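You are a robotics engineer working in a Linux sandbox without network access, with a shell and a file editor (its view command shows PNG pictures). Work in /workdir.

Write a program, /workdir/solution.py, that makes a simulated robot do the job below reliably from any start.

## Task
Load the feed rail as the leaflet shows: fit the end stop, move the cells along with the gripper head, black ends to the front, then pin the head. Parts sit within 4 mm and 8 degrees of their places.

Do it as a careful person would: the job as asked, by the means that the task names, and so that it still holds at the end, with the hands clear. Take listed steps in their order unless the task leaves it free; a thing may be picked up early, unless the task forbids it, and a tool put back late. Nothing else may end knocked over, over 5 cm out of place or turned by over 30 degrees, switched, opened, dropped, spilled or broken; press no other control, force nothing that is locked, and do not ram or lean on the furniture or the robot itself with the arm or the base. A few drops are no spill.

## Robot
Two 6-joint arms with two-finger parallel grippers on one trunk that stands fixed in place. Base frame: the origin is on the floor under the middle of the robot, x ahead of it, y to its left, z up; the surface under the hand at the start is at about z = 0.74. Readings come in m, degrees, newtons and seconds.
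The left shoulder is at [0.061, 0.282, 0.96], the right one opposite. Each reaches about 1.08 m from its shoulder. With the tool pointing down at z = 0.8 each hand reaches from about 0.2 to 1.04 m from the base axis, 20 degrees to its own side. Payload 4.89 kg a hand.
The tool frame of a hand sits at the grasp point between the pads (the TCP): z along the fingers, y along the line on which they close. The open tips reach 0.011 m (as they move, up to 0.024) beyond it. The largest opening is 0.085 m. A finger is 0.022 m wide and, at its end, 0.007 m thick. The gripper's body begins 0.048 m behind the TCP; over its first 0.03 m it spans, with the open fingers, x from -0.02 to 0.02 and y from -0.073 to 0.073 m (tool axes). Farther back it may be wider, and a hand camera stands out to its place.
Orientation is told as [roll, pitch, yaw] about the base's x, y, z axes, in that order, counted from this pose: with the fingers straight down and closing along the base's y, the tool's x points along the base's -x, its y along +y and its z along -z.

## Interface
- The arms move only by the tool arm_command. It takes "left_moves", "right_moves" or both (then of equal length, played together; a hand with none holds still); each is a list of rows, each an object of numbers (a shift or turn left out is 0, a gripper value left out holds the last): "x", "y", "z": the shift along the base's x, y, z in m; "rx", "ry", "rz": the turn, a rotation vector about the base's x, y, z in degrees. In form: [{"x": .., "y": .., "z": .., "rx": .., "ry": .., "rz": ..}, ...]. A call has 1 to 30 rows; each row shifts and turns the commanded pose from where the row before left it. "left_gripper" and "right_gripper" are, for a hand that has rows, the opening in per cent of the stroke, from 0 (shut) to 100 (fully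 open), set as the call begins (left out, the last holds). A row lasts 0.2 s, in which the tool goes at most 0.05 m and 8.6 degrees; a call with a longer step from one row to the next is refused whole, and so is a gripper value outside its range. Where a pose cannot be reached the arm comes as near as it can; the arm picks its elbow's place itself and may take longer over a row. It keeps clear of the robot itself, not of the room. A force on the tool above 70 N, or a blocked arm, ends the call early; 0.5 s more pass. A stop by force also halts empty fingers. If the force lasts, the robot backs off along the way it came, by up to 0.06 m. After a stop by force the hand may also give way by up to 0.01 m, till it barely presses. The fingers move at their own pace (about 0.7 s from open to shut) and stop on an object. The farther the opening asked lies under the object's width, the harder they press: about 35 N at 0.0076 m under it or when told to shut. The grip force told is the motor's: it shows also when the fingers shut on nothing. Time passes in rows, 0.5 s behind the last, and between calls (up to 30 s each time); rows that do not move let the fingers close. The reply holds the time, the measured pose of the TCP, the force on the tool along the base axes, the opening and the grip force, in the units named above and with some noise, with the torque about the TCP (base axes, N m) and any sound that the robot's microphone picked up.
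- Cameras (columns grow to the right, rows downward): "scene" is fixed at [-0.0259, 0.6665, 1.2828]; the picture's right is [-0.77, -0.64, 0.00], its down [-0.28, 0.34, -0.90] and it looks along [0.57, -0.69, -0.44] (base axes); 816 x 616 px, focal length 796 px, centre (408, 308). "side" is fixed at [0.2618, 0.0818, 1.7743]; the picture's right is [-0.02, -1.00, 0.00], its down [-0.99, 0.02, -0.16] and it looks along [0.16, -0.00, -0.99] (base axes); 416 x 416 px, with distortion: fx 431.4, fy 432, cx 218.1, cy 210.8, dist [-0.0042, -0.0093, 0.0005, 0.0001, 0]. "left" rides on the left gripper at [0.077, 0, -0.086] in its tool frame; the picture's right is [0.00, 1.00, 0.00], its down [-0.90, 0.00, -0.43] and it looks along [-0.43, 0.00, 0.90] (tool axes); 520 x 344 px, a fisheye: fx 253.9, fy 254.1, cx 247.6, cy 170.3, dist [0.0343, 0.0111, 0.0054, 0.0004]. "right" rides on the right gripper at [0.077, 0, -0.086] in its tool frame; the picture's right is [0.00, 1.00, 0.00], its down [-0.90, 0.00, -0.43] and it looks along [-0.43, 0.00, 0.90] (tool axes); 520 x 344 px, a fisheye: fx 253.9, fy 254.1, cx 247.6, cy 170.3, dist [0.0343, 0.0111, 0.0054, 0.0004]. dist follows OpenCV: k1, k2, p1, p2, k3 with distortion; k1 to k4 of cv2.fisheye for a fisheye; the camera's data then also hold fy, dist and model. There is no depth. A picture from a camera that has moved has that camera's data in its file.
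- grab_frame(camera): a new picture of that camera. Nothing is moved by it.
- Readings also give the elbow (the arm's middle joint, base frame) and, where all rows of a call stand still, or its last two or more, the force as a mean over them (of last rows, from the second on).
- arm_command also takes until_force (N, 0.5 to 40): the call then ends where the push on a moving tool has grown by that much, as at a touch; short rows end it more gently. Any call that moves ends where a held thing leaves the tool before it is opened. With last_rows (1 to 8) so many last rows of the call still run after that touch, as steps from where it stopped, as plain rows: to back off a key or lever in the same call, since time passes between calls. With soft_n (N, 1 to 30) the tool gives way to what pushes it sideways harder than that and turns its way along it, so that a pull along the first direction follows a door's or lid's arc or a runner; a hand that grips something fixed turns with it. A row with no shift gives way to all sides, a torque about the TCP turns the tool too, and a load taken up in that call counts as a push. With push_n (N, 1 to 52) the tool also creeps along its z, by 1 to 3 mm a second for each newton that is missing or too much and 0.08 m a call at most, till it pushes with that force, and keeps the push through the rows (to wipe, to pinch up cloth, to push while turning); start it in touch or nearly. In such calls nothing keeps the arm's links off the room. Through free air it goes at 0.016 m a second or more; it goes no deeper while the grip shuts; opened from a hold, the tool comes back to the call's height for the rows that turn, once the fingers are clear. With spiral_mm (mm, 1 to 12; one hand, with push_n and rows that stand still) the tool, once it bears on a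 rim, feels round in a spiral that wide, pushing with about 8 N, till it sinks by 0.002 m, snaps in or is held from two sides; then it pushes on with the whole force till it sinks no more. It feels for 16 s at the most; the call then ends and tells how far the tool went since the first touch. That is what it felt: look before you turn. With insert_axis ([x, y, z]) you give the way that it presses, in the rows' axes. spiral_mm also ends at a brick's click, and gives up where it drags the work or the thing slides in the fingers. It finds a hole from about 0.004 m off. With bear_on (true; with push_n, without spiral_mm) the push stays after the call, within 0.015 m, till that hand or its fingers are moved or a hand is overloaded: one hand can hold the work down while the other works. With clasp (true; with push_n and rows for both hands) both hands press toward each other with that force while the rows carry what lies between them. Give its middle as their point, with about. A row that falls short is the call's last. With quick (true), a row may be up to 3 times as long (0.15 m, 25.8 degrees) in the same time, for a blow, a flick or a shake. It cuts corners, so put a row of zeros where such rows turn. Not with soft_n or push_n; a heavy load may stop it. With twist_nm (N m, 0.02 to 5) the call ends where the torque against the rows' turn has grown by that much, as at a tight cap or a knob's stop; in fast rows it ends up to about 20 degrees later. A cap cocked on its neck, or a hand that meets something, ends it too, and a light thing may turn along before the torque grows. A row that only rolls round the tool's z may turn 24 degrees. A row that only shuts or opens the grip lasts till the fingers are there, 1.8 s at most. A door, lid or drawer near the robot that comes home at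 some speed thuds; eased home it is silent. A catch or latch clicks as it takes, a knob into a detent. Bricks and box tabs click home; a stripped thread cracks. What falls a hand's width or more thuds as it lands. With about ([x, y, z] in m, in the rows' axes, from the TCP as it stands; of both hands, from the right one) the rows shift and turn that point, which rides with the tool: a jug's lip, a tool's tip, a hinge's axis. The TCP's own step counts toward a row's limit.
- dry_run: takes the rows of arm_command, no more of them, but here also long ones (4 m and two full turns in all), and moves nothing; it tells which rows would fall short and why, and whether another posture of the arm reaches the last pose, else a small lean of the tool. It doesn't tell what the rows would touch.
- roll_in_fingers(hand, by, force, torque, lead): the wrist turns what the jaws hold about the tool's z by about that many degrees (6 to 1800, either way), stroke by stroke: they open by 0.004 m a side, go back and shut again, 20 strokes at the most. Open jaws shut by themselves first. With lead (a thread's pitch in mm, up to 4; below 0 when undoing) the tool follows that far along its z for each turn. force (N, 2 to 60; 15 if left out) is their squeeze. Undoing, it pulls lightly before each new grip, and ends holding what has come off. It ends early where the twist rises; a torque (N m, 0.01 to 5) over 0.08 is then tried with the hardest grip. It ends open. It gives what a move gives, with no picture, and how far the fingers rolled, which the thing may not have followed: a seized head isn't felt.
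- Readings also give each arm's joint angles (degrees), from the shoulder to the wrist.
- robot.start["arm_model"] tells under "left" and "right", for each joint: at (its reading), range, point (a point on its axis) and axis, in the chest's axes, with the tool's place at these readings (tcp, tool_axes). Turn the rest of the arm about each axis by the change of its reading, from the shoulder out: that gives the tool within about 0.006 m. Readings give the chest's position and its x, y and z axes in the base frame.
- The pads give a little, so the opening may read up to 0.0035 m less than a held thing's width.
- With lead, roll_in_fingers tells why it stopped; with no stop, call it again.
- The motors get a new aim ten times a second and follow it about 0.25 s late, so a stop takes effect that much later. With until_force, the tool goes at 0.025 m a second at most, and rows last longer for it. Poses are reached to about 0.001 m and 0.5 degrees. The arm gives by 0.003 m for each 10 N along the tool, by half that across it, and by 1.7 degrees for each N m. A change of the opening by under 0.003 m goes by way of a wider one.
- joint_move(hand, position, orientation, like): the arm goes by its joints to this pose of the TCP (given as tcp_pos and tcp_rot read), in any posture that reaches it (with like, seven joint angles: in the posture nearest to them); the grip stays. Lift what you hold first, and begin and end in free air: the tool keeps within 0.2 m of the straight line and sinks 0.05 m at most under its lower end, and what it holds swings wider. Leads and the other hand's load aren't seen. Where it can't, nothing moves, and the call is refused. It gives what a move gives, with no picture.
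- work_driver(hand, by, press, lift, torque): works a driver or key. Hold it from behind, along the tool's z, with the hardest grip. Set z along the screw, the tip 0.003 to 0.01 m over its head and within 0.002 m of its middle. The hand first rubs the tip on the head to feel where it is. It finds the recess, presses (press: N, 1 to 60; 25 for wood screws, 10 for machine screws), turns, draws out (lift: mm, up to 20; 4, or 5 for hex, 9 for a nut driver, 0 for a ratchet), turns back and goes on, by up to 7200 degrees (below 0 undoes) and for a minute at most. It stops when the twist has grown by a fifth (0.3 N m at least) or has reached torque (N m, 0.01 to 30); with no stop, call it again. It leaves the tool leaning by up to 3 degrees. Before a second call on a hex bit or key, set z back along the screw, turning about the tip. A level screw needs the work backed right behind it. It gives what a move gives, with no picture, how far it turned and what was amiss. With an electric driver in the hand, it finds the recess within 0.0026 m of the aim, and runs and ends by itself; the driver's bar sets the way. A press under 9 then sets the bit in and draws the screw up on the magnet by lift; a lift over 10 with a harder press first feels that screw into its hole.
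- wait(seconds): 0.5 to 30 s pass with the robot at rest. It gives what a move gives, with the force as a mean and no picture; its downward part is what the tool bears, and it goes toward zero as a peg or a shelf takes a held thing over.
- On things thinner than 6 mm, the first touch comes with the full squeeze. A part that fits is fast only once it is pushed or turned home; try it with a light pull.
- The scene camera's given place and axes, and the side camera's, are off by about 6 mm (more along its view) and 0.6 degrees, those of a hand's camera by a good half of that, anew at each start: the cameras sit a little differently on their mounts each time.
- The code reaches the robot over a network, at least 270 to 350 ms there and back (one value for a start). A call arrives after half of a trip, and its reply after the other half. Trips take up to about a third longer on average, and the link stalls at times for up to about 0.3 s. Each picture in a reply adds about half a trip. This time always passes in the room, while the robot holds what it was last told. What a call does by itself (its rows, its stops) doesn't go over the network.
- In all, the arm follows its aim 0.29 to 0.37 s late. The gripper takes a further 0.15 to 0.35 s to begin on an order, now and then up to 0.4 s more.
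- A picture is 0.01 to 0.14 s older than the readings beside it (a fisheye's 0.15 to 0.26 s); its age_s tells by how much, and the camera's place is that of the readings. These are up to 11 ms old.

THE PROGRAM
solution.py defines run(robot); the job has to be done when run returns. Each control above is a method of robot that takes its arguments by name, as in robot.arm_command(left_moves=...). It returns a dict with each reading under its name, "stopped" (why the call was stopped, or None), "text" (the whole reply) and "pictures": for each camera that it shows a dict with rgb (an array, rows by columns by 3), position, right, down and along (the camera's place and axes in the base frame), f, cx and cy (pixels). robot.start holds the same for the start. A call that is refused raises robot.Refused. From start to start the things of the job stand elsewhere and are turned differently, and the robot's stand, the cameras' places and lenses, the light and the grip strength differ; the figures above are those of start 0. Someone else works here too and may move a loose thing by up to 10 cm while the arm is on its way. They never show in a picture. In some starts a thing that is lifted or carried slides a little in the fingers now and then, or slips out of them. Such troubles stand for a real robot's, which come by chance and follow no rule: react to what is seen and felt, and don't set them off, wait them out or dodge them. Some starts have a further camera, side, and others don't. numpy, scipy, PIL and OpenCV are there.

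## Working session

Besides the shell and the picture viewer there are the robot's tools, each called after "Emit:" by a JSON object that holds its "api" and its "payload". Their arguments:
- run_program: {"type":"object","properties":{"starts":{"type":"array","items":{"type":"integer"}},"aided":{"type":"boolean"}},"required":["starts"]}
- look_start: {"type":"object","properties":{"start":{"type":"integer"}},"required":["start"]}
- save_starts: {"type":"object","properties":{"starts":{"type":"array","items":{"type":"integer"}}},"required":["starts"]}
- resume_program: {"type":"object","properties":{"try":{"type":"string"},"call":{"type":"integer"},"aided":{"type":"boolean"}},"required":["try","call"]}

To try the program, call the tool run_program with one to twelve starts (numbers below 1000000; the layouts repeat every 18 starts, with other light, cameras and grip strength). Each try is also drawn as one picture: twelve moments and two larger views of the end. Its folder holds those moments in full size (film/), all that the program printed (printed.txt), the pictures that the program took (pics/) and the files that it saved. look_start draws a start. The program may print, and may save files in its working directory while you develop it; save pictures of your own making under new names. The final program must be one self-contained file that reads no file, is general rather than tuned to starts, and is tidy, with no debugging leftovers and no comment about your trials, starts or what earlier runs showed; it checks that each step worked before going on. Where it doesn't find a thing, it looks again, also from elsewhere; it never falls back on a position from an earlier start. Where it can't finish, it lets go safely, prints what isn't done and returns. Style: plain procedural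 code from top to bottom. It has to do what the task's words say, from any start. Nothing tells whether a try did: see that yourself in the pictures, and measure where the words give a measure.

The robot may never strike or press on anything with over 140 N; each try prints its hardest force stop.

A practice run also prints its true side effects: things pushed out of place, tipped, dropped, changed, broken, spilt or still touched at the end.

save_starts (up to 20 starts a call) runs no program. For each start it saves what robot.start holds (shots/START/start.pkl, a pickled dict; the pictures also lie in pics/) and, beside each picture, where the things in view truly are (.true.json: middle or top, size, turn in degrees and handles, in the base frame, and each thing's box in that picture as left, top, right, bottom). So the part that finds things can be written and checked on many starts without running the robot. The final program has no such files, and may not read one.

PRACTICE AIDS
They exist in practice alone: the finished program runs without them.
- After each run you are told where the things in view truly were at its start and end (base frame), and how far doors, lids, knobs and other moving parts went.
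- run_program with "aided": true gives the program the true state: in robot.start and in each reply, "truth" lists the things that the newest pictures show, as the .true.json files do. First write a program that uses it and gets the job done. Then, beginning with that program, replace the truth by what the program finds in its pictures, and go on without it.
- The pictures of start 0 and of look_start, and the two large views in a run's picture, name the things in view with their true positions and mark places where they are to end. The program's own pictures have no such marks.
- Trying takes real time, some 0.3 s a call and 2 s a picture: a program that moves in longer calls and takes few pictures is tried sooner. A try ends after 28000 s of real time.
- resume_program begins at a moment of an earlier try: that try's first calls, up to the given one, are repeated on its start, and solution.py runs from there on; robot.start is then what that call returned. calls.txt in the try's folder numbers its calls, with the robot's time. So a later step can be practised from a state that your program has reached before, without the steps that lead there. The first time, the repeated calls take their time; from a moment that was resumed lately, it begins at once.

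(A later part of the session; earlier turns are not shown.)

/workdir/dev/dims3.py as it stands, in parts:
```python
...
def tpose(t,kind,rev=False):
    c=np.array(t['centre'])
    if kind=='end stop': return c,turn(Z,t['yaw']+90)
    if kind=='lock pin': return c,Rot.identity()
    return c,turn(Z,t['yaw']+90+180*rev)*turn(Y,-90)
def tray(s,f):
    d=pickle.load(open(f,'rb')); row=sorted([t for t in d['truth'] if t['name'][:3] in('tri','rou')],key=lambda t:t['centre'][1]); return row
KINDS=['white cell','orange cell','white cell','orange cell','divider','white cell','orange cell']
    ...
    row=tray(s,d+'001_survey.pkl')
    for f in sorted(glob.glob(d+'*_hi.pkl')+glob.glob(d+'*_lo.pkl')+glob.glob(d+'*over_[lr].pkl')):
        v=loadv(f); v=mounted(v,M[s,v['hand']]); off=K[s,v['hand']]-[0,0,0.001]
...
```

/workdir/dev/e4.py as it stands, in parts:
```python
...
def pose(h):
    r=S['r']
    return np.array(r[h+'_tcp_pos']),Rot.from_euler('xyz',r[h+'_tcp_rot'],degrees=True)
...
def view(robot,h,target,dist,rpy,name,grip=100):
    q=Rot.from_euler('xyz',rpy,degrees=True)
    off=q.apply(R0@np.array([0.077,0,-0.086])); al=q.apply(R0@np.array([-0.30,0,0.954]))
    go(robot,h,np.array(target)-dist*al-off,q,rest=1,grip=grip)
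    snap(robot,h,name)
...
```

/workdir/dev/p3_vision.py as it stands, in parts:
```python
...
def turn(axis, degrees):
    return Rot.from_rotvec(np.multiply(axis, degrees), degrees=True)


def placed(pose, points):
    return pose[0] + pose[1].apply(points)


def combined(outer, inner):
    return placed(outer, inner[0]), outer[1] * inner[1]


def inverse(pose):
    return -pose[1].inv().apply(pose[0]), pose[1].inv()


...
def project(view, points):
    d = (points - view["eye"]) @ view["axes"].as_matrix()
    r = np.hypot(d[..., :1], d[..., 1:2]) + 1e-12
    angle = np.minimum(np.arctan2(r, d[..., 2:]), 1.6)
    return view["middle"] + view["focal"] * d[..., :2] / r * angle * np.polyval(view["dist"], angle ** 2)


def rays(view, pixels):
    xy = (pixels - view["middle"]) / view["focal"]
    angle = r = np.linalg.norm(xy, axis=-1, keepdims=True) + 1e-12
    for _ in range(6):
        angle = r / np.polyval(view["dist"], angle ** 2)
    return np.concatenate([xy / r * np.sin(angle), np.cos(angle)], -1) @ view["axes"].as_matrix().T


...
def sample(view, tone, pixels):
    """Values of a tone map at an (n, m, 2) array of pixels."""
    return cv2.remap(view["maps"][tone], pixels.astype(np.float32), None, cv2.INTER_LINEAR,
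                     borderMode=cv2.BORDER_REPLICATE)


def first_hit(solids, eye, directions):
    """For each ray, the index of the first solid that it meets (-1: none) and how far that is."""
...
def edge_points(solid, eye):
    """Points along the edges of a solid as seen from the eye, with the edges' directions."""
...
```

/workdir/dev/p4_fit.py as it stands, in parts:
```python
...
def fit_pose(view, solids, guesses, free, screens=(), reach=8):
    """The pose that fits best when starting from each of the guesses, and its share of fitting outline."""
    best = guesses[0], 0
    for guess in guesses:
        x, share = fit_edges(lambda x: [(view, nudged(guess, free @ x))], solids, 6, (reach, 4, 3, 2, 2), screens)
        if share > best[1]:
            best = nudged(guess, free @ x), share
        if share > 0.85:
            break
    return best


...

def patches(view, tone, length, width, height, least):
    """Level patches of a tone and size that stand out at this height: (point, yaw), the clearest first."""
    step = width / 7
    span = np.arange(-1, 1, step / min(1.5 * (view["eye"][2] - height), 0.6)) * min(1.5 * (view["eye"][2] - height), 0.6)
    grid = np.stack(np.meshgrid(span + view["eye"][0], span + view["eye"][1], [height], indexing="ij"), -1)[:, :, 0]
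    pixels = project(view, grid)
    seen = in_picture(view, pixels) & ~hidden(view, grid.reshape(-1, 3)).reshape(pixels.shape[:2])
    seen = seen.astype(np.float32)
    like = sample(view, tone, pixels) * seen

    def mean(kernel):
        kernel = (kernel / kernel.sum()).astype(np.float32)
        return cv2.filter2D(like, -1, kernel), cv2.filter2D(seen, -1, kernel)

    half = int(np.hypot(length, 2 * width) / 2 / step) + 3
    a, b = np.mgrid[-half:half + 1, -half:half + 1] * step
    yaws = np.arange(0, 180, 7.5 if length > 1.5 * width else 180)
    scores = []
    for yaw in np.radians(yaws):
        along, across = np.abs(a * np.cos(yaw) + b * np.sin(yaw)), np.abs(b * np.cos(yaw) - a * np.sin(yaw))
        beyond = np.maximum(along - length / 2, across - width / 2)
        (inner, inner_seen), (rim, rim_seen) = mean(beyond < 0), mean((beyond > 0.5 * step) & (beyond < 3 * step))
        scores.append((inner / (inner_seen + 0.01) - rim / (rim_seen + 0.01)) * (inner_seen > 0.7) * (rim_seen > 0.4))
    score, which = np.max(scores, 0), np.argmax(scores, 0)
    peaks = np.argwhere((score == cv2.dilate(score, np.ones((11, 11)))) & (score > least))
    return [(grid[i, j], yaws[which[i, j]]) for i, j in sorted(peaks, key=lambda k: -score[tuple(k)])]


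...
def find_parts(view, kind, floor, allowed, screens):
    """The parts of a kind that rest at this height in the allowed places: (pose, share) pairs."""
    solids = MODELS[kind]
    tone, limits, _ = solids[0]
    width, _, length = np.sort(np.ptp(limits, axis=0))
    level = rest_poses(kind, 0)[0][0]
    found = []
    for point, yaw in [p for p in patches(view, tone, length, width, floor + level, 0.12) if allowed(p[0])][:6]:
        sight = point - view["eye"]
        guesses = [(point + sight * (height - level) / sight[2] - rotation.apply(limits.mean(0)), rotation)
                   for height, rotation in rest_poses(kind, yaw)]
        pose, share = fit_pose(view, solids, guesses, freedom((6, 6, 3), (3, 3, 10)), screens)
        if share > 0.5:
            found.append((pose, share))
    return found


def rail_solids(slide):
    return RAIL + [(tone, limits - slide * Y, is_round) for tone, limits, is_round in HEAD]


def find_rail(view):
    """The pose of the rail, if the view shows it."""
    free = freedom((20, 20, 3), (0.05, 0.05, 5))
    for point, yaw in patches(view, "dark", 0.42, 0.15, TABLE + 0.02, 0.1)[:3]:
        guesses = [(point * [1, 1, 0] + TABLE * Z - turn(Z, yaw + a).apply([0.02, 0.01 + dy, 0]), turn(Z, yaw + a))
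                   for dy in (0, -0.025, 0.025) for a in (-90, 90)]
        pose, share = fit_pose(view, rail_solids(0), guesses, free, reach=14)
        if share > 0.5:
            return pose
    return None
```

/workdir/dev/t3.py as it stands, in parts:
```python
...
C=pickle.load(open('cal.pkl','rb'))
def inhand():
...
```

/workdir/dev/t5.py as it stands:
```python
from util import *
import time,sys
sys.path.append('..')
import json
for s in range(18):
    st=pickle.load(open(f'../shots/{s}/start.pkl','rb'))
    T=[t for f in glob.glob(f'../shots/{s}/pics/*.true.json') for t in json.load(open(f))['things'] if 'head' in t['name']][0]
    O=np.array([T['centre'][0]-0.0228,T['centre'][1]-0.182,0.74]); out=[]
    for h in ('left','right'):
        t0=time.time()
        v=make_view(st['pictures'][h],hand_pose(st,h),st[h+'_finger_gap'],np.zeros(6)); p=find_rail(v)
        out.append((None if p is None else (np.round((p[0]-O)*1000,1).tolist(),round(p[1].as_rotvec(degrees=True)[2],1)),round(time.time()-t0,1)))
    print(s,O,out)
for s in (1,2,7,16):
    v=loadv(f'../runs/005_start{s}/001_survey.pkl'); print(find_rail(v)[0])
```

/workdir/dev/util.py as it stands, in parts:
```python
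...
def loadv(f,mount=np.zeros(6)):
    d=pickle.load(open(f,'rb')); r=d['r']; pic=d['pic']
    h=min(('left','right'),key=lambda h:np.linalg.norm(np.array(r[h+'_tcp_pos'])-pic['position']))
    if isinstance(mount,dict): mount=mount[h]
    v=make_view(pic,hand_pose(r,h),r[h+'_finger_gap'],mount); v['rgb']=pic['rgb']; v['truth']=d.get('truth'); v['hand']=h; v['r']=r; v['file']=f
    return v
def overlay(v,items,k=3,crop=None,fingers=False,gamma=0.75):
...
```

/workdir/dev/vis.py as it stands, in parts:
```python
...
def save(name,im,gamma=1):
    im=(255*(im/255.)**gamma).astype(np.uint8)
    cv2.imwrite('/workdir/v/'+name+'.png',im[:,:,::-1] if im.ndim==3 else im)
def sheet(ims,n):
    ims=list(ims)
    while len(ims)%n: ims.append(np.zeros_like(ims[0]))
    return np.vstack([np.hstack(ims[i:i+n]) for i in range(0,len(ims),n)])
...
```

View /workdir/v/a.png

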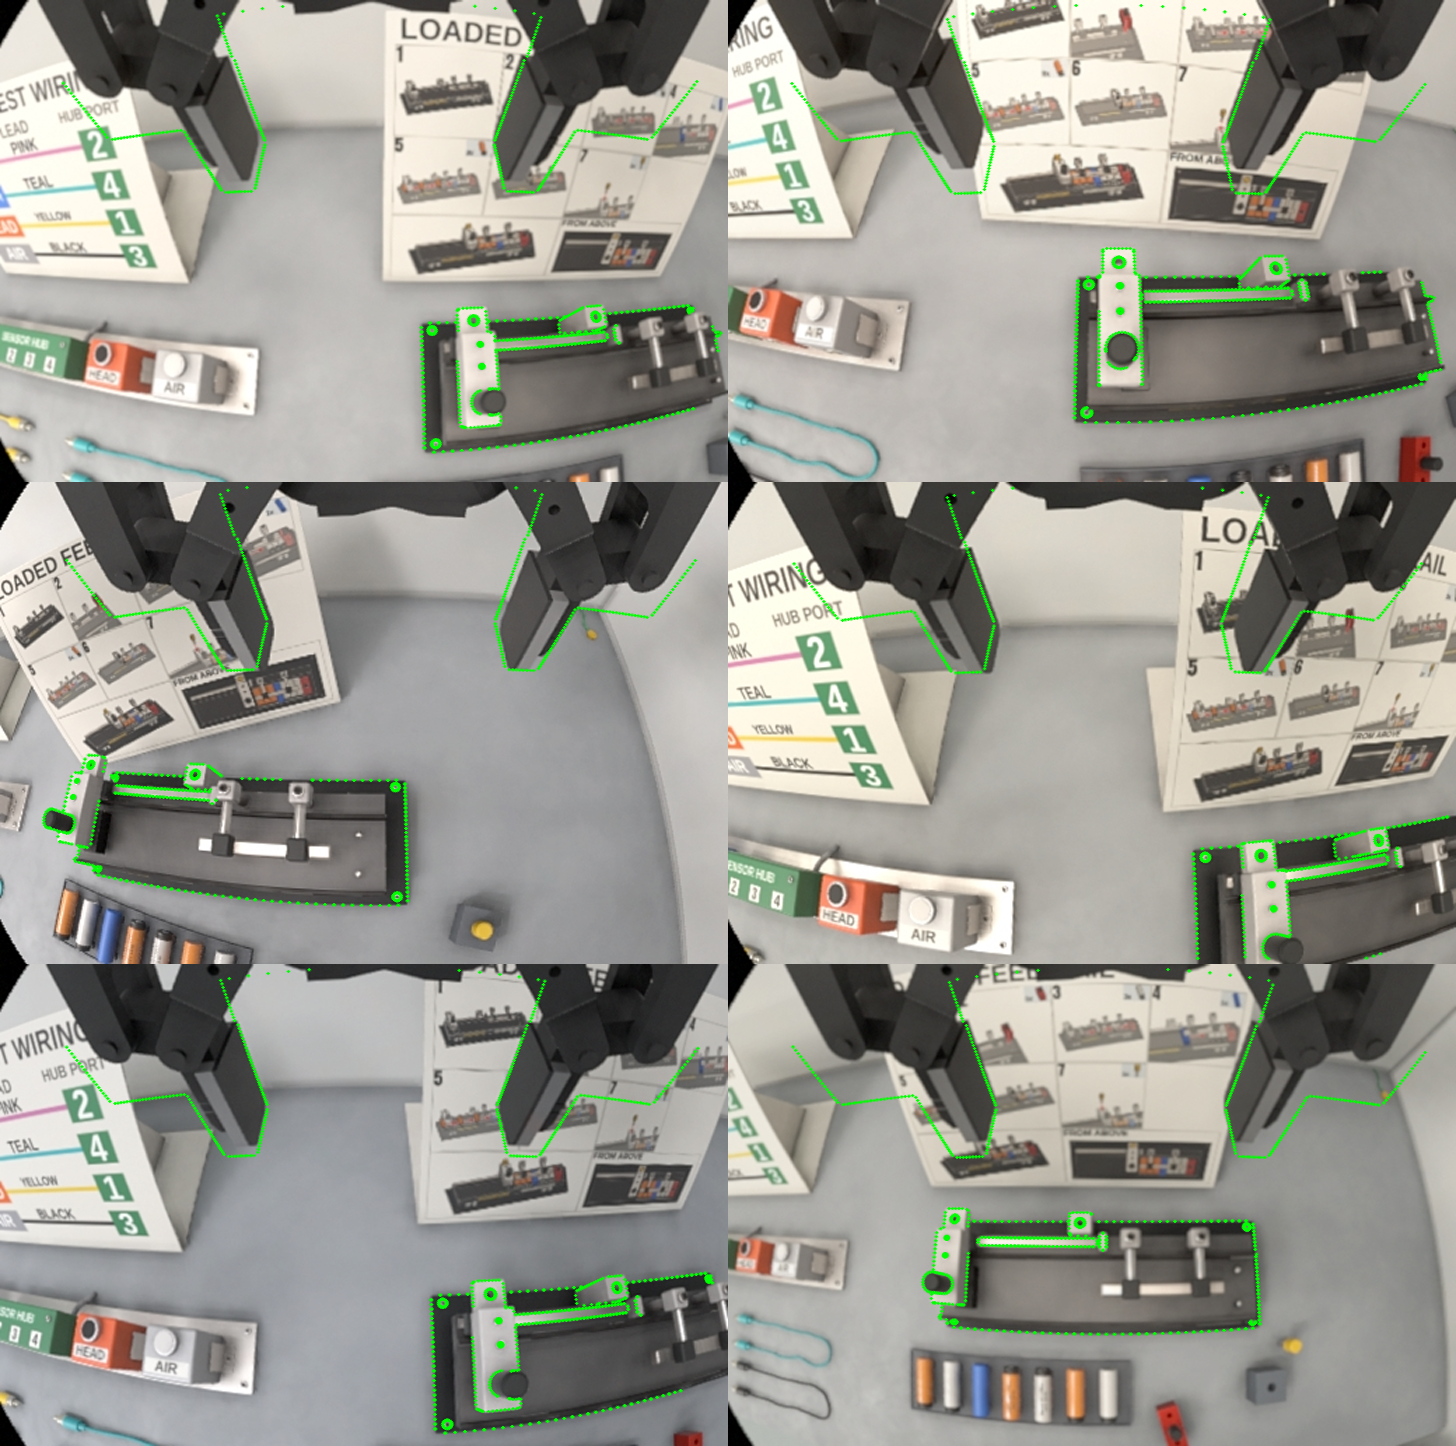

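```bash
cd /workdir/dev; export OMP_NUM_THREADS=1; python - <<'E'
s=open('p4_fit.py').read()
s=s.replace('''    span = np.arange(-1, 1, step / min(1.5 * (view["eye"][2] - height), 0.6)) * min(1.5 * (view["eye"][2] - height), 0.6)
''','''    radius = min(1.5 * (view["eye"][2] - height), 0.6)
    span = np.arange(-radius, radius, step)
''')
s=s.replace('''    like = sample(view, tone, pixels) * seen
''','''    ramp = {"dark": (0.15, 0.4), "white": (0.7, 1.3)}.get(tone, (0.1, 0.4))
    like = np.interp(sample(view, tone, pixels), ramp, (0, 1)).astype(np.float32) * seen
''')
s=s.replace("def patches(view, tone, length, width, height, least):","def patches(view, tone, length, width, height):").replace("(score > least)","(score > 0.15)").replace("floor + level, 0.12)","floor + level)").replace("TABLE + 0.02, 0.1)","TABLE + 0.02)")
s=s.replace('''        if share > 0.5:
            return pose''','''        if share > 0.75:
            return pose''')
open('p4_fit.py','w').write(s)
E
python t5.py 2>&1 | sed 's/np.float64//g'
cat > t7.py <<'E'
from t3 import *
import time
from collections import defaultdict
stat=defaultdict(list); ims=[]
for s in map(int,sys.argv[1:]):
    d=f'../runs/005_start{s}/'; row=tray(s,d+'001_survey.pkl')
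    for f in sorted(glob.glob(d+'*_lo.pkl')+glob.glob(d+'*over_[lr]*.pkl')):
        v=loadv(f,{h:C[s,h][0] for h in('left','right')}); _,r0,O=C[s,v['hand']]; n=os.path.basename(f)[4:-4]
        ks=list(MODELS) if 'over' in n else ['end stop' if 'stop' in n else 'lock pin' if 'pin' in n else KINDS[int(n[1])]]
        def allowed(p):
            q=placed(inverse(r0),p); return q[0]<0.12 and abs(q[1])<0.42 and not(q[0]>-0.045 and abs(q[1])<0.22)
        items=[]
        for k in ks:
            t0=time.time(); F=find_parts(v,k,TABLE,allowed,[(rail_solids(0),r0)]); out=[]
            for p,sh in F:
                t=min([t for t in v['truth'] if t['name'][:3] in('tri','rou','end','loc')],key=lambda t:np.linalg.norm(np.array(t['centre'])-p[0]))
                e=(p[0]-placed(r0,np.array(t['centre'])-O))*1000
                out.append(f'{sh:.2f} {np.round(e).astype(int).tolist()} '+(f'{p[1].apply(Z)[0]:.0f}' if 'cell' in k else f'{np.degrees(np.arccos(p[1].apply(Z)[2])):.0f}'))
                items.append((MODELS[k],p,[]))
            print(s,n,k,'%.1fs'%(time.time()-t0),' | '.join(out))
        if 'over' in n and items: ims.append(overlay(v,items,1.4))
save('a',sheet(ims,2))
E
python t7.py 1 2
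```

```text
0 [0.5322 0.     0.74  ] [(([2.1, -1.1, -3.3], (0.2)), 0.6), (([4.6, 0.0, -0.8], (-0.4)), 0.6)]
1 [0.5822 0.     0.74  ] [(([0.8, 1.4, -1.6], (-0.0)), 0.5), (([2.2, 1.5, -1.4], (0.1)), 0.5)]
2 [0.4822 0.     0.74  ] [(None, 4.4), (([3.0, 0.8, -0.5], (0.0)), 0.5)]
3 [0.4822 0.     0.74  ] [(None, 4.7), (([1.6, -0.9, 7.6], (-0.0)), 0.5)]
4 [0.5822 0.     0.74  ] [(([-3.7, -1.9, 6.2], (0.3)), 0.5), (([-0.6, -5.8, -3.9], (0.2)), 1.2)]
5 [ 0.5322 -0.05    0.74  ] [(([1.4, 2.0, 6.6], (0.4)), 0.5), (([3.2, -0.7, -6.7], (0.2)), 0.6)]
6 [ 0.5322 -0.05    0.74  ] [(([2.4, 1.5, -2.0], (0.1)), 0.5), (None, 5.9)]
7 [0.5822 0.     0.74  ] [(None, 5.8), (([1.4, 4.2, -2.7], (0.4)), 2.2)]
8 [0.4822 0.     0.74  ] [(([1.6, 2.7, 6.5], (0.0)), 1.5), (([-0.5, -7.5, 3.1], (0.0)), 0.5)]
9 [0.5322 0.     0.74  ] [(([4.3, 1.2, -1.1], (0.4)), 0.6), (([1.3, -0.3, -1.3], (0.4)), 1.1)]
10 [0.4822 0.     0.74  ] [(None, 5.7), (([0.9, -4.3, -4.6], (0.3)), 0.6)]
11 [0.5822 0.     0.74  ] [(([0.4, -2.2, 0.5], (0.1)), 0.6), (([-5.8, -2.4, 2.3], (-0.1)), 4.3)]
12 [ 0.5322 -0.1     0.74  ] [(None, 5.9), (([-0.5, -2.0, 3.8], (-0.4)), 0.5)]
13 [0.5322 0.     0.74  ] [(None, 5.6), (([-1.1, -4.7, 3.2], (0.4)), 2.3)]
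14 [0.4822 0.     0.74  ] [(None, 5.6), (None, 6.3)]
15 [ 0.5322 -0.05    0.74  ] [(([-5.9, -4.4, -3.6], (-0.0)), 0.6), (([-4.1, -3.9, 1.9], (0.1)), 0.6)]
16 [0.7822 0.     0.74  ] [(([-3.3, 0.0, 0.3], (-0.1)), 0.6), (([-2.2, 2.9, 2.2], (0.0)), 0.6)]
17 [0.5822 0.     0.74  ] [(([-0.6, -2.6, -1.3], (-0.0)), 0.5), (([-2.0, -3.5, -2.3], (0.1)), 1.3)]
[0.58418564 0.00139072 0.73813973]
[4.85459200e-01 5.23340169e-04 7.39415555e-01]
Traceback (most recent call last):
  File "/workdir/dev/t5.py", line 15, in <module>
    v=loadv(f'../runs/005_start{s}/001_survey.pkl'); print(find_rail(v)[0])
                                                           ~~~~~~~~~~~~^^^
TypeError: 'NoneType' object is not subscriptable
1 over_r end stop 1.7s 0.84 [0, 1, -1] 4
1 over_r white cell 2.0s 0.85 [-1, 1, -3] -1 | 0.70 [-1, 2, -2] -1 | 0.85 [1, 2, -2] 1 | 0.57 [245, 118, -2] -1
1 over_r orange cell 1.7s 0.85 [-1, 1, -2] -1 | 0.85 [1, 2, -2] 1 | 0.83 [-1, 6, -1] -1
1 over_r divider 1.2s 0.69 [0, 1, -1] 90
1 over_r lock pin 0.2s 0.90 [0, 0, -3] 1
1 stop_lo end stop 1.3s 0.66 [-2, 1, -7] 87 | 0.99 [1, 0, 0] 0
1 over_l end stop 1.0s 
1 over_l white cell 1.6s 0.87 [0, -1, -2] -1 | 0.92 [10, -1, 0] 1 | 0.89 [-8, 1, 0] -1 | 0.82 [-134, -86, -4] -1
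1 over_l orange cell 1.2s 0.88 [1, 0, 0] 1 | 0.86 [0, -1, -1] -1 | 0.91 [10, 0, 0] 1
1 over_l divider 1.0s 0.92 [1, 1, -2] 92
1 over_l lock pin 1.1s 0.81 [0, -4, -4] 3
1 c0_lo white cell 1.3s 0.84 [1, 0, -2] -1 | 0.72 [5, 2, -4] 1 | 0.59 [51, -6, 1] -0 | 0.71 [-125, 4, -2] -0
1 c2_lo white cell 1.2s 0.62 [3, 7, -6] -1 | 0.85 [5, 0, -3] 1 | 0.57 [49, -9, 2] -0 | 0.66 [48, -36, -2] 0
1 c5_lo white cell 1.1s 0.89 [1, 0, -2] -1 | 0.55 [51, 1, 1] 0 | 0.57 [-17, -75, 1] -1
1 c4_lo divider 0.3s 0.97 [0, 1, 0] 88
1 c1_lo orange cell 0.7s 0.92 [1, -1, -2] -1 | 0.85 [2, 0, 0] 1 | 0.78 [2, 4, -3] -1
1 c3_lo orange cell 0.4s 0.85 [4, 0, -3] 1 | 0.87 [1, 2, -2] -1
1 c6_lo orange cell 0.4s 0.92 [1, 0, -2] -1
1 over_r2 end stop 0.9s 
1 over_r2 white cell 1.7s 0.55 [25, 261, -57] -1 | 0.56 [-174, -130, -17] -1
1 over_r2 orange cell 1.0s 
1 over_r2 divider 0.9s 
1 over_r2 lock pin 0.2s 0.90 [0, 0, -3] 1
1 pin_lo lock pin 1.0s 0.82 [-1, 0, 3] 0
2 over_r end stop 1.0s 0.98 [0, 0, -1] 0
2 over_r white cell 1.6s 0.73 [0, 3, -2] -1 | 0.92 [0, 2, -3] -1 | 0.65 [-9, 4, 2] -1 | 0.57 [230, 46, -1] -1
2 over_r orange cell 1.3s 0.90 [0, 2, -2] -1 | 0.87 [-9, 1, 0] -1 | 0.73 [0, 2, -2] -1
2 over_r divider 1.1s 0.69 [1, 2, -1] 93
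2 over_r lock pin 1.0s 0.83 [1, 1, 4] 5
2 stop_lo end stop 0.3s 0.99 [0, 0, -1] 0
2 over_l end stop 2.7s 
2 over_l white cell 1.8s 0.95 [0, 1, -3] -1 | 0.85 [0, -1, -2] -1 | 0.91 [-9, 0, -1] -1
2 over_l orange cell 1.2s 0.96 [-1, 2, -3] -1 | 0.91 [0, -1, -1] -1 | 0.91 [-9, -1, 1] -1
2 over_l divider 1.0s 0.94 [0, 1, -2] 91
2 over_l lock pin 0.2s 0.90 [0, 1, 1] 2
2 c0_lo white cell 0.9s 0.92 [1, 0, -2] -1 | 0.71 [8, 8, -10] 1
2 c2_lo white cell 1.2s 0.57 [3, 10, -9] -1 | 0.87 [4, 0, -3] 1 | 0.82 [46, 2, 7] -0
2 c5_lo white cell 0.7s 0.88 [1, 1, -2] -1
2 c4_lo divider 0.4s 0.97 [1, 0, 0] 91
2 c1_lo orange cell 0.9s 0.92 [1, 1, -2] -1 | 0.88 [2, 1, -1] 1 | 0.78 [1, 4, -3] -1
2 c3_lo orange cell 0.7s 0.83 [3, 0, -2] 1 | 0.84 [0, 1, -2] -1
2 c6_lo orange cell 0.3s 0.92 [1, 0, -2] -1
2 over_r2 end stop 0.9s 0.98 [1, -1, -1] 1
2 over_r2 white cell 1.7s 0.58 [-59, 215, -60] 1
2 over_r2 orange cell 1.1s 
2 over_r2 divider 1.1s 
2 over_r2 lock pin 0.9s 0.79 [1, 0, 4] 4
2 pin_lo lock pin 0.1s 0.93 [-1, 0, 3] 2
2 pin_lo lock pin 0.0s 
```

```bash
cd /workdir/dev; export OMP_NUM_THREADS=1; cat > t8.py <<'E'
from t3 import *
def tones(view,solids,pose):
    corners=project(view,placed(pose,np.vstack([edge_points(s,placed(inverse(pose),view['eye']))[0] for s in solids])))
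    lo,hi=corners.min(0),corners.max(0)
    pixels=np.stack(np.meshgrid(np.linspace(lo[0],hi[0],40),np.linspace(lo[1],hi[1],40)),-1).reshape(-1,2)
    index,depth=first_hit(solids,placed(inverse(pose),view['eye']),pose[1].inv().apply(rays(view,pixels)))
    return [float(np.median(sample(view,s[0],pixels[None,index==i]))) if (index==i).any() else np.nan for i,s in enumerate(solids)]
R={}
for s in (1,2,7,16):
    d=f'../runs/005_start{s}/'; row=tray(s,d+'001_survey.pkl')
    for f in sorted(glob.glob(d+'*_lo.pkl')+glob.glob(d+'*over_[lr].pkl')):
        v=loadv(f,{h:C[s,h][0] for h in('left','right')}); _,r0,O=C[s,v['hand']]; n=os.path.basename(f)[4:-4]
        for t in v['truth']:
            c=np.array(t['centre'])
            if t['name'][:3] in('tri','rou'):
                i=int(np.argmin([np.linalg.norm(c-r['centre']) for r in row]))
                if np.linalg.norm(c-row[i]['centre'])>0.002 or ('lo' in n and n[1]!=str(i)): continue
                t=dict(t,yaw=(t['yaw']+180)%180-180); k=KINDS[i]; p=tpose(t,k,i in(2,3)); p=(placed(r0,p[0]-O),p[1])
                q=combined(p,(np.array([0,0,-0.009]),turn(X,180)))
                R.setdefault((k,n[-2:] if 'lo' in n else n,i in(2,3)),[]).append(tones(v,MODELS[k],p)[:2]+tones(v,MODELS[k],q)[1:2])
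            elif t['name'] in MODELS and t['tilt']==0 and c[2]<0.78 and (n[:3] in('ove',t['name'].split()[1][:3])):
                k=t['name']; p=tpose(t,k); p=(placed(r0,p[0]-O),p[1]); R.setdefault((k,n,0),[]).append(tones(v,MODELS[k],p)[:2])
for k in sorted(R): print(k,len(R[k]),np.round(np.nanmin(R[k],0),2),np.round(np.nanmax(R[k],0),2))
for s,n,k,v,p,tt,t,hp,held in inhand():
    R.setdefault((k,'hand',n[1] in '23'),[]).append(tones(v,MODELS[k],p)[:2])
for k in sorted(R): 
  if k[1]=='hand': print(k,len(R[k]),np.round(np.nanmin(R[k],0),2),np.round(np.nanmax(R[k],0),2))
E
python t8.py 2>&1 | grep -v Warn
```

```text
('divider', 'lo', False) 5 [0.6] [0.63]
('divider', 'over_l', False) 4 [0.55] [0.59]
('divider', 'over_r', False) 4 [0.49] [0.54]
('end stop', 'over_l', 0) 1 [0.74 0.73] [0.74 0.73]
('end stop', 'over_r', 0) 4 [0.72 0.53] [0.76 0.58]
('end stop', 'stop_lo', 0) 4 [0.77 0.68] [0.78 0.75]
('lock pin', 'over_l', 0) 4 [0.66 0.46] [0.68 0.55]
('lock pin', 'over_r', 0) 4 [0.61 0.47] [0.65 0.69]
('lock pin', 'pin_lo', 0) 4 [0.68 0.48] [0.73 0.66]
('orange cell', 'lo', False) 8 [ 0.7   0.69 -0.05] [0.73 0.74 0.18]
('orange cell', 'lo', True) 5 [0.67 0.59 0.49] [0.69 0.63 0.56]
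('orange cell', 'over_l', False) 8 [0.6  0.52 0.41] [0.66 0.67 0.61]
('orange cell', 'over_l', True) 4 [0.61 0.59 0.48] [0.65 0.65 0.53]
('orange cell', 'over_r', False) 8 [0.5  0.48 0.26] [0.66 0.64 0.59]
('orange cell', 'over_r', True) 4 [0.54 0.51 0.23] [0.64 0.65 0.48]
('white cell', 'lo', False) 8 [ 1.01  0.68 -0.03] [1.26 0.73 0.22]
('white cell', 'lo', True) 4 [0.99 0.6  0.49] [1.08 0.65 0.54]
('white cell', 'over_l', False) 8 [1.07 0.57 0.44] [1.25 0.66 0.66]
('white cell', 'over_l', True) 4 [0.98 0.63 0.53] [1.1  0.68 0.58]
('white cell', 'over_r', False) 8 [0.89 0.51 0.36] [1.2  0.67 0.56]
('white cell', 'over_r', True) 4 [0.87 0.58 0.32] [1.03 0.65 0.48]
Traceback (most recent call last):
  File "/workdir/dev/t8.py", line 24, in <module>
    for s,n,k,v,p,tt,t,hp,held in inhand():
                                  ~~~~~~^^
  File "/workdir/dev/t3.py", line 23, in inhand
    p,sh=fit_pose([v],MODELS[k],combined(hp,held),fr)
         ~~~~~~~~^^^^^^^^^^^^^^^^^^^^^^^^^^^^^^^^^^^^
  File "/workdir/dev/p4_fit.py", line 33, in fit_pose
    x, share = fit_edges(lambda x: [(view, nudged(guess, free @ x))], solids, 6, (reach, 4, 3, 2, 2), screens)
               ~~~~~~~~~^^^^^^^^^^^^^^^^^^^^^^^^^^^^^^^^^^^^^^^^^^^^^^^^^^^^^^^^^^^^^^^^^^^^^^^^^^^^^^^^^^^^^^
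  File "/workdir/dev/p4_fit.py", line 24, in fit_edges
    matches = [match_edges(view, solids, pose, reach, screens) for view, pose in scene(x)]
                                                                                 ~~~~~^^^
  File "/workdir/dev/p4_fit.py", line 33, in <lambda>
    x, share = fit_edges(lambda x: [(view, nudged(guess, free @ x))], solids, 6, (reach, 4, 3, 2, 2), screens)
                                           ~~~~~~^^^^^^^^^^^^^^^^^
  File "/workdir/dev/p4_fit.py", line 5, in nudged
    return pose[0] + change[:3], Rot.from_rotvec(change[3:]) * pose[1]
                                 ~~~~~~~~~~~~~~~~~~~~~~~~~~~~^~~~~~~~~
TypeError: Argument 'other' has incorrect type (expected scipy.spatial.transform._rotation.Rotation, got numpy.float64)
```

```bash
cd /workdir/dev; export OMP_NUM_THREADS=1; python - <<'E'
s=open('p4_fit.py').read()
s=s.replace("step = width / 7\n","step = min(width / 7, 0.007)\n")
s=s.replace("half = int(np.hypot(length, 2 * width) / 2 / step) + 3","half = int(np.hypot(length, width) / 2 / step) + 4")
s=s.replace("yaws = np.arange(0, 180, 7.5 if length > 1.5 * width else 180)","yaws = np.arange(0, 180, 150 * step / length if length > 1.5 * width else 180)")
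s=s.replace('''        (inner, inner_seen), (rim, rim_seen) = mean(beyond < 0), mean((beyond > 0.5 * step) & (beyond < 3 * step))
''','''        inner, inner_seen = mean((beyond > -3 * step) & (beyond < 0))
        rim, rim_seen = mean((beyond > 0.5 * step) & (beyond < 3 * step))
''')
s=s.replace('''        if share > 0.85:
            break
''','''        if share > 0.95:
            break
''')
s=s.replace('patches(view, "dark", 0.42, 0.15, TABLE + 0.02)','patches(view, "dark", 0.43, 0.15, TABLE + 0.01)').replace("for dy in (0, -0.025, 0.025) for a","for dy in (0, -0.02, 0.02) for a")
open('p4_fit.py','w').write(s)
E
python t5.py 2>&1 | sed 's/np.float64//g'; sed -i "s/if 'over' in n and items: ims.append(overlay(v,items,1.4))/if n in('over_l','c2_lo','c0_lo') and items: ims.append(overlay(v,items,1.4))/" t7.py; python t7.py 1 7 | grep -v "s $"
```

```text
0 [0.5322 0.     0.74  ] [(([2.1, -1.1, -3.3], (0.2)), 3.4), (([4.6, 0.0, -0.8], (-0.4)), 3.4)]
1 [0.5822 0.     0.74  ] [(([0.8, 1.4, -1.6], (-0.0)), 3.4), (([2.2, 1.5, -1.4], (0.1)), 3.2)]
2 [0.4822 0.     0.74  ] [(([-0.0, 1.4, 0.7], (0.1)), 1.5), (([3.0, 0.8, -0.5], (0.0)), 3.1)]
3 [0.4822 0.     0.74  ] [(([-4.2, -1.9, 5.4], (0.2)), 3.2), (([1.6, -0.9, 7.6], (-0.0)), 3.3)]
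4 [0.5822 0.     0.74  ] [(([-3.7, -1.9, 6.2], (0.3)), 2.8), (([-0.6, -5.8, -3.9], (0.2)), 2.7)]
5 [ 0.5322 -0.05    0.74  ] [(([1.4, 2.0, 6.6], (0.4)), 1.2), (([3.2, -0.7, -6.7], (0.2)), 2.8)]
6 [ 0.5322 -0.05    0.74  ] [(None, 6.6), (([-1.7, -0.4, -2.2], (0.3)), 3.0)]
7 [0.5822 0.     0.74  ] [(([5.2, 1.2, 5.4], (0.4)), 3.0), (([1.4, 4.2, -2.7], (0.4)), 2.8)]
8 [0.4822 0.     0.74  ] [(([1.6, 2.7, 6.5], (0.0)), 1.3), (([-0.5, -7.5, 3.1], (0.0)), 2.5)]
9 [0.5322 0.     0.74  ] [(([4.3, 1.2, -1.1], (0.4)), 2.8), (([1.3, -0.4, -1.3], (0.4)), 3.0)]
10 [0.4822 0.     0.74  ] [(([1.8, -2.2, -1.7], (0.3)), 1.5), (([0.9, -4.3, -4.6], (0.3)), 3.1)]
11 [0.5822 0.     0.74  ] [(([0.4, -2.2, 0.5], (0.1)), 5.4), (([-5.8, -2.4, 2.3], (-0.1)), 2.9)]
12 [ 0.5322 -0.1     0.74  ] [(None, 5.6), (([-0.5, -2.0, 3.8], (-0.4)), 2.3)]
13 [0.5322 0.     0.74  ] [(None, 6.3), (None, 5.9)]
14 [0.4822 0.     0.74  ] [(([1.9, -0.1, 0.2], (0.2)), 3.5), (([2.7, 0.1, -1.4], (-0.1)), 1.6)]
15 [ 0.5322 -0.05    0.74  ] [(([-5.9, -4.4, -3.6], (-0.0)), 1.5), (([-4.1, -3.9, 1.9], (0.1)), 3.3)]
16 [0.7822 0.     0.74  ] [(([-3.3, 0.0, 0.3], (-0.1)), 3.4), (([-2.2, 2.9, 2.2], (0.0)), 2.9)]
17 [0.5822 0.     0.74  ] [(([-0.6, -2.6, -1.3], (-0.0)), 1.6), (([-2.0, -3.5, -2.3], (0.1)), 3.1)]
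[0.58418654 0.00139192 0.73813643]
[4.85460626e-01 5.15408861e-04 7.39415499e-01]
Traceback (most recent call last):
  File "/workdir/dev/t5.py", line 15, in <module>
    v=loadv(f'../runs/005_start{s}/001_survey.pkl'); print(find_rail(v)[0])
                                                           ~~~~~~~~~~~~^^^
TypeError: 'NoneType' object is not subscriptable
1 over_r end stop 1.5s 0.84 [0, 1, -1] 4
1 over_r white cell 1.9s 0.85 [-1, 1, -3] -1 | 0.70 [-1, 2, -2] -1 | 0.85 [1, 2, -2] 1 | 0.57 [245, 118, -2] -1
1 over_r orange cell 1.6s 0.86 [-1, 1, -3] -1 | 0.85 [1, 2, -2] 1 | 0.83 [-1, 6, -1] -1
1 over_r divider 1.2s 0.69 [0, 1, -1] 90
1 over_r lock pin 1.0s 0.90 [0, 0, -3] 1
1 stop_lo end stop 0.2s 0.99 [1, 0, 0] 0
1 over_l white cell 2.0s 0.94 [9, -2, -1] 1 | 0.92 [10, -1, 0] 1 | 0.89 [-8, 1, 0] -1 | 0.82 [-134, -86, -4] -1
1 over_l orange cell 1.5s 0.89 [-8, 1, 0] -1 | 0.92 [9, -2, -1] 1 | 0.91 [10, 0, 0] 1
1 over_l divider 1.2s 0.92 [1, 1, -2] 92
1 over_l lock pin 1.0s 0.81 [0, -4, -4] 3
1 c0_lo white cell 1.3s 0.84 [1, 0, -2] -1 | 0.72 [5, 2, -4] 1 | 0.56 [51, -6, 1] -0 | 0.70 [-125, 4, -1] -0
1 c2_lo white cell 1.3s 0.63 [3, 7, -6] -1 | 0.85 [5, 0, -3] 1 | 0.54 [49, -9, 2] -0 | 0.68 [49, -34, -2] 0
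1 c5_lo white cell 1.0s 0.89 [1, 0, -2] -1 | 0.55 [50, 1, 2] 0 | 0.55 [-12, -73, 2] -1
1 c4_lo divider 0.3s 0.97 [0, 1, 0] 88
1 c1_lo orange cell 0.7s 0.92 [1, -1, -2] -1 | 0.85 [2, 0, 0] 1 | 0.77 [2, 4, -3] -1
1 c3_lo orange cell 0.6s 0.85 [4, 0, -3] 1 | 0.87 [1, 2, -2] -1
1 c6_lo orange cell 0.5s 0.92 [1, 0, -2] -1
1 over_r2 white cell 1.8s 0.55 [25, 261, -57] -1 | 0.56 [-174, -130, -18] -1
1 over_r2 lock pin 0.9s 0.90 [0, 0, -3] 1
1 pin_lo lock pin 0.9s 0.82 [-1, 0, 3] 0
7 over_r end stop 1.8s 0.87 [0, 1, -3] 3
7 over_r white cell 2.0s 0.92 [-1, 2, -2] -1 | 0.79 [0, 4, -2] -1 | 0.84 [-9, 2, -1] -1
7 over_r orange cell 1.5s 0.91 [10, -1, 1] 1 | 0.86 [-8, 2, -1] -1 | 0.74 [0, 2, -1] -1
7 over_r divider 1.2s 0.75 [0, 3, -1] 92
7 over_r lock pin 1.0s 0.86 [1, 2, 4] 8
7 stop_lo end stop 0.2s 0.99 [0, 0, 0] 0
7 over_l white cell 2.2s 0.95 [0, 2, -4] -1 | 0.91 [-1, 0, -2] -1 | 0.90 [-9, 1, -2] -1 | 0.67 [226, -7, -4] -1 | 0.75 [-163, -141, -5] -1
7 over_l orange cell 1.5s 0.90 [9, -1, -3] 1 | 0.92 [-9, 1, -2] -1 | 0.97 [0, 2, -3] -1
7 over_l divider 1.4s 0.92 [0, 1, -3] 89
7 over_l lock pin 1.1s 0.92 [-1, 1, 2] 2
7 c0_lo white cell 1.3s 0.93 [0, 1, -1] -1 | 0.60 [5, 13, 0] -1 | 0.73 [-11, -1, 4] -1
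7 c2_lo white cell 1.4s 0.86 [1, 2, -2] -1 | 0.82 [2, 0, -2] 1 | 0.52 [54, -16, -3] -0
7 c5_lo white cell 0.8s 0.95 [1, 1, -2] -1
7 c4_lo divider 0.4s 0.97 [1, 1, 0] 88
7 c1_lo orange cell 1.2s 0.95 [1, 0, -1] -1 | 0.85 [2, 1, -2] 1 | 0.87 [1, 2, -2] -1
7 c3_lo orange cell 0.7s 0.82 [1, 0, -1] 1 | 0.90 [1, 2, -1] -1
7 c6_lo orange cell 0.5s 0.94 [0, 0, -1] -1
7 over_r2 white cell 2.2s 0.56 [86, 228, -56] 0
7 over_r2 lock pin 1.3s 0.78 [0, 2, 4] 5
7 pin_lo lock pin 1.2s 0.92 [-2, -1, 4] 2
```

View /workdir/v/a.png

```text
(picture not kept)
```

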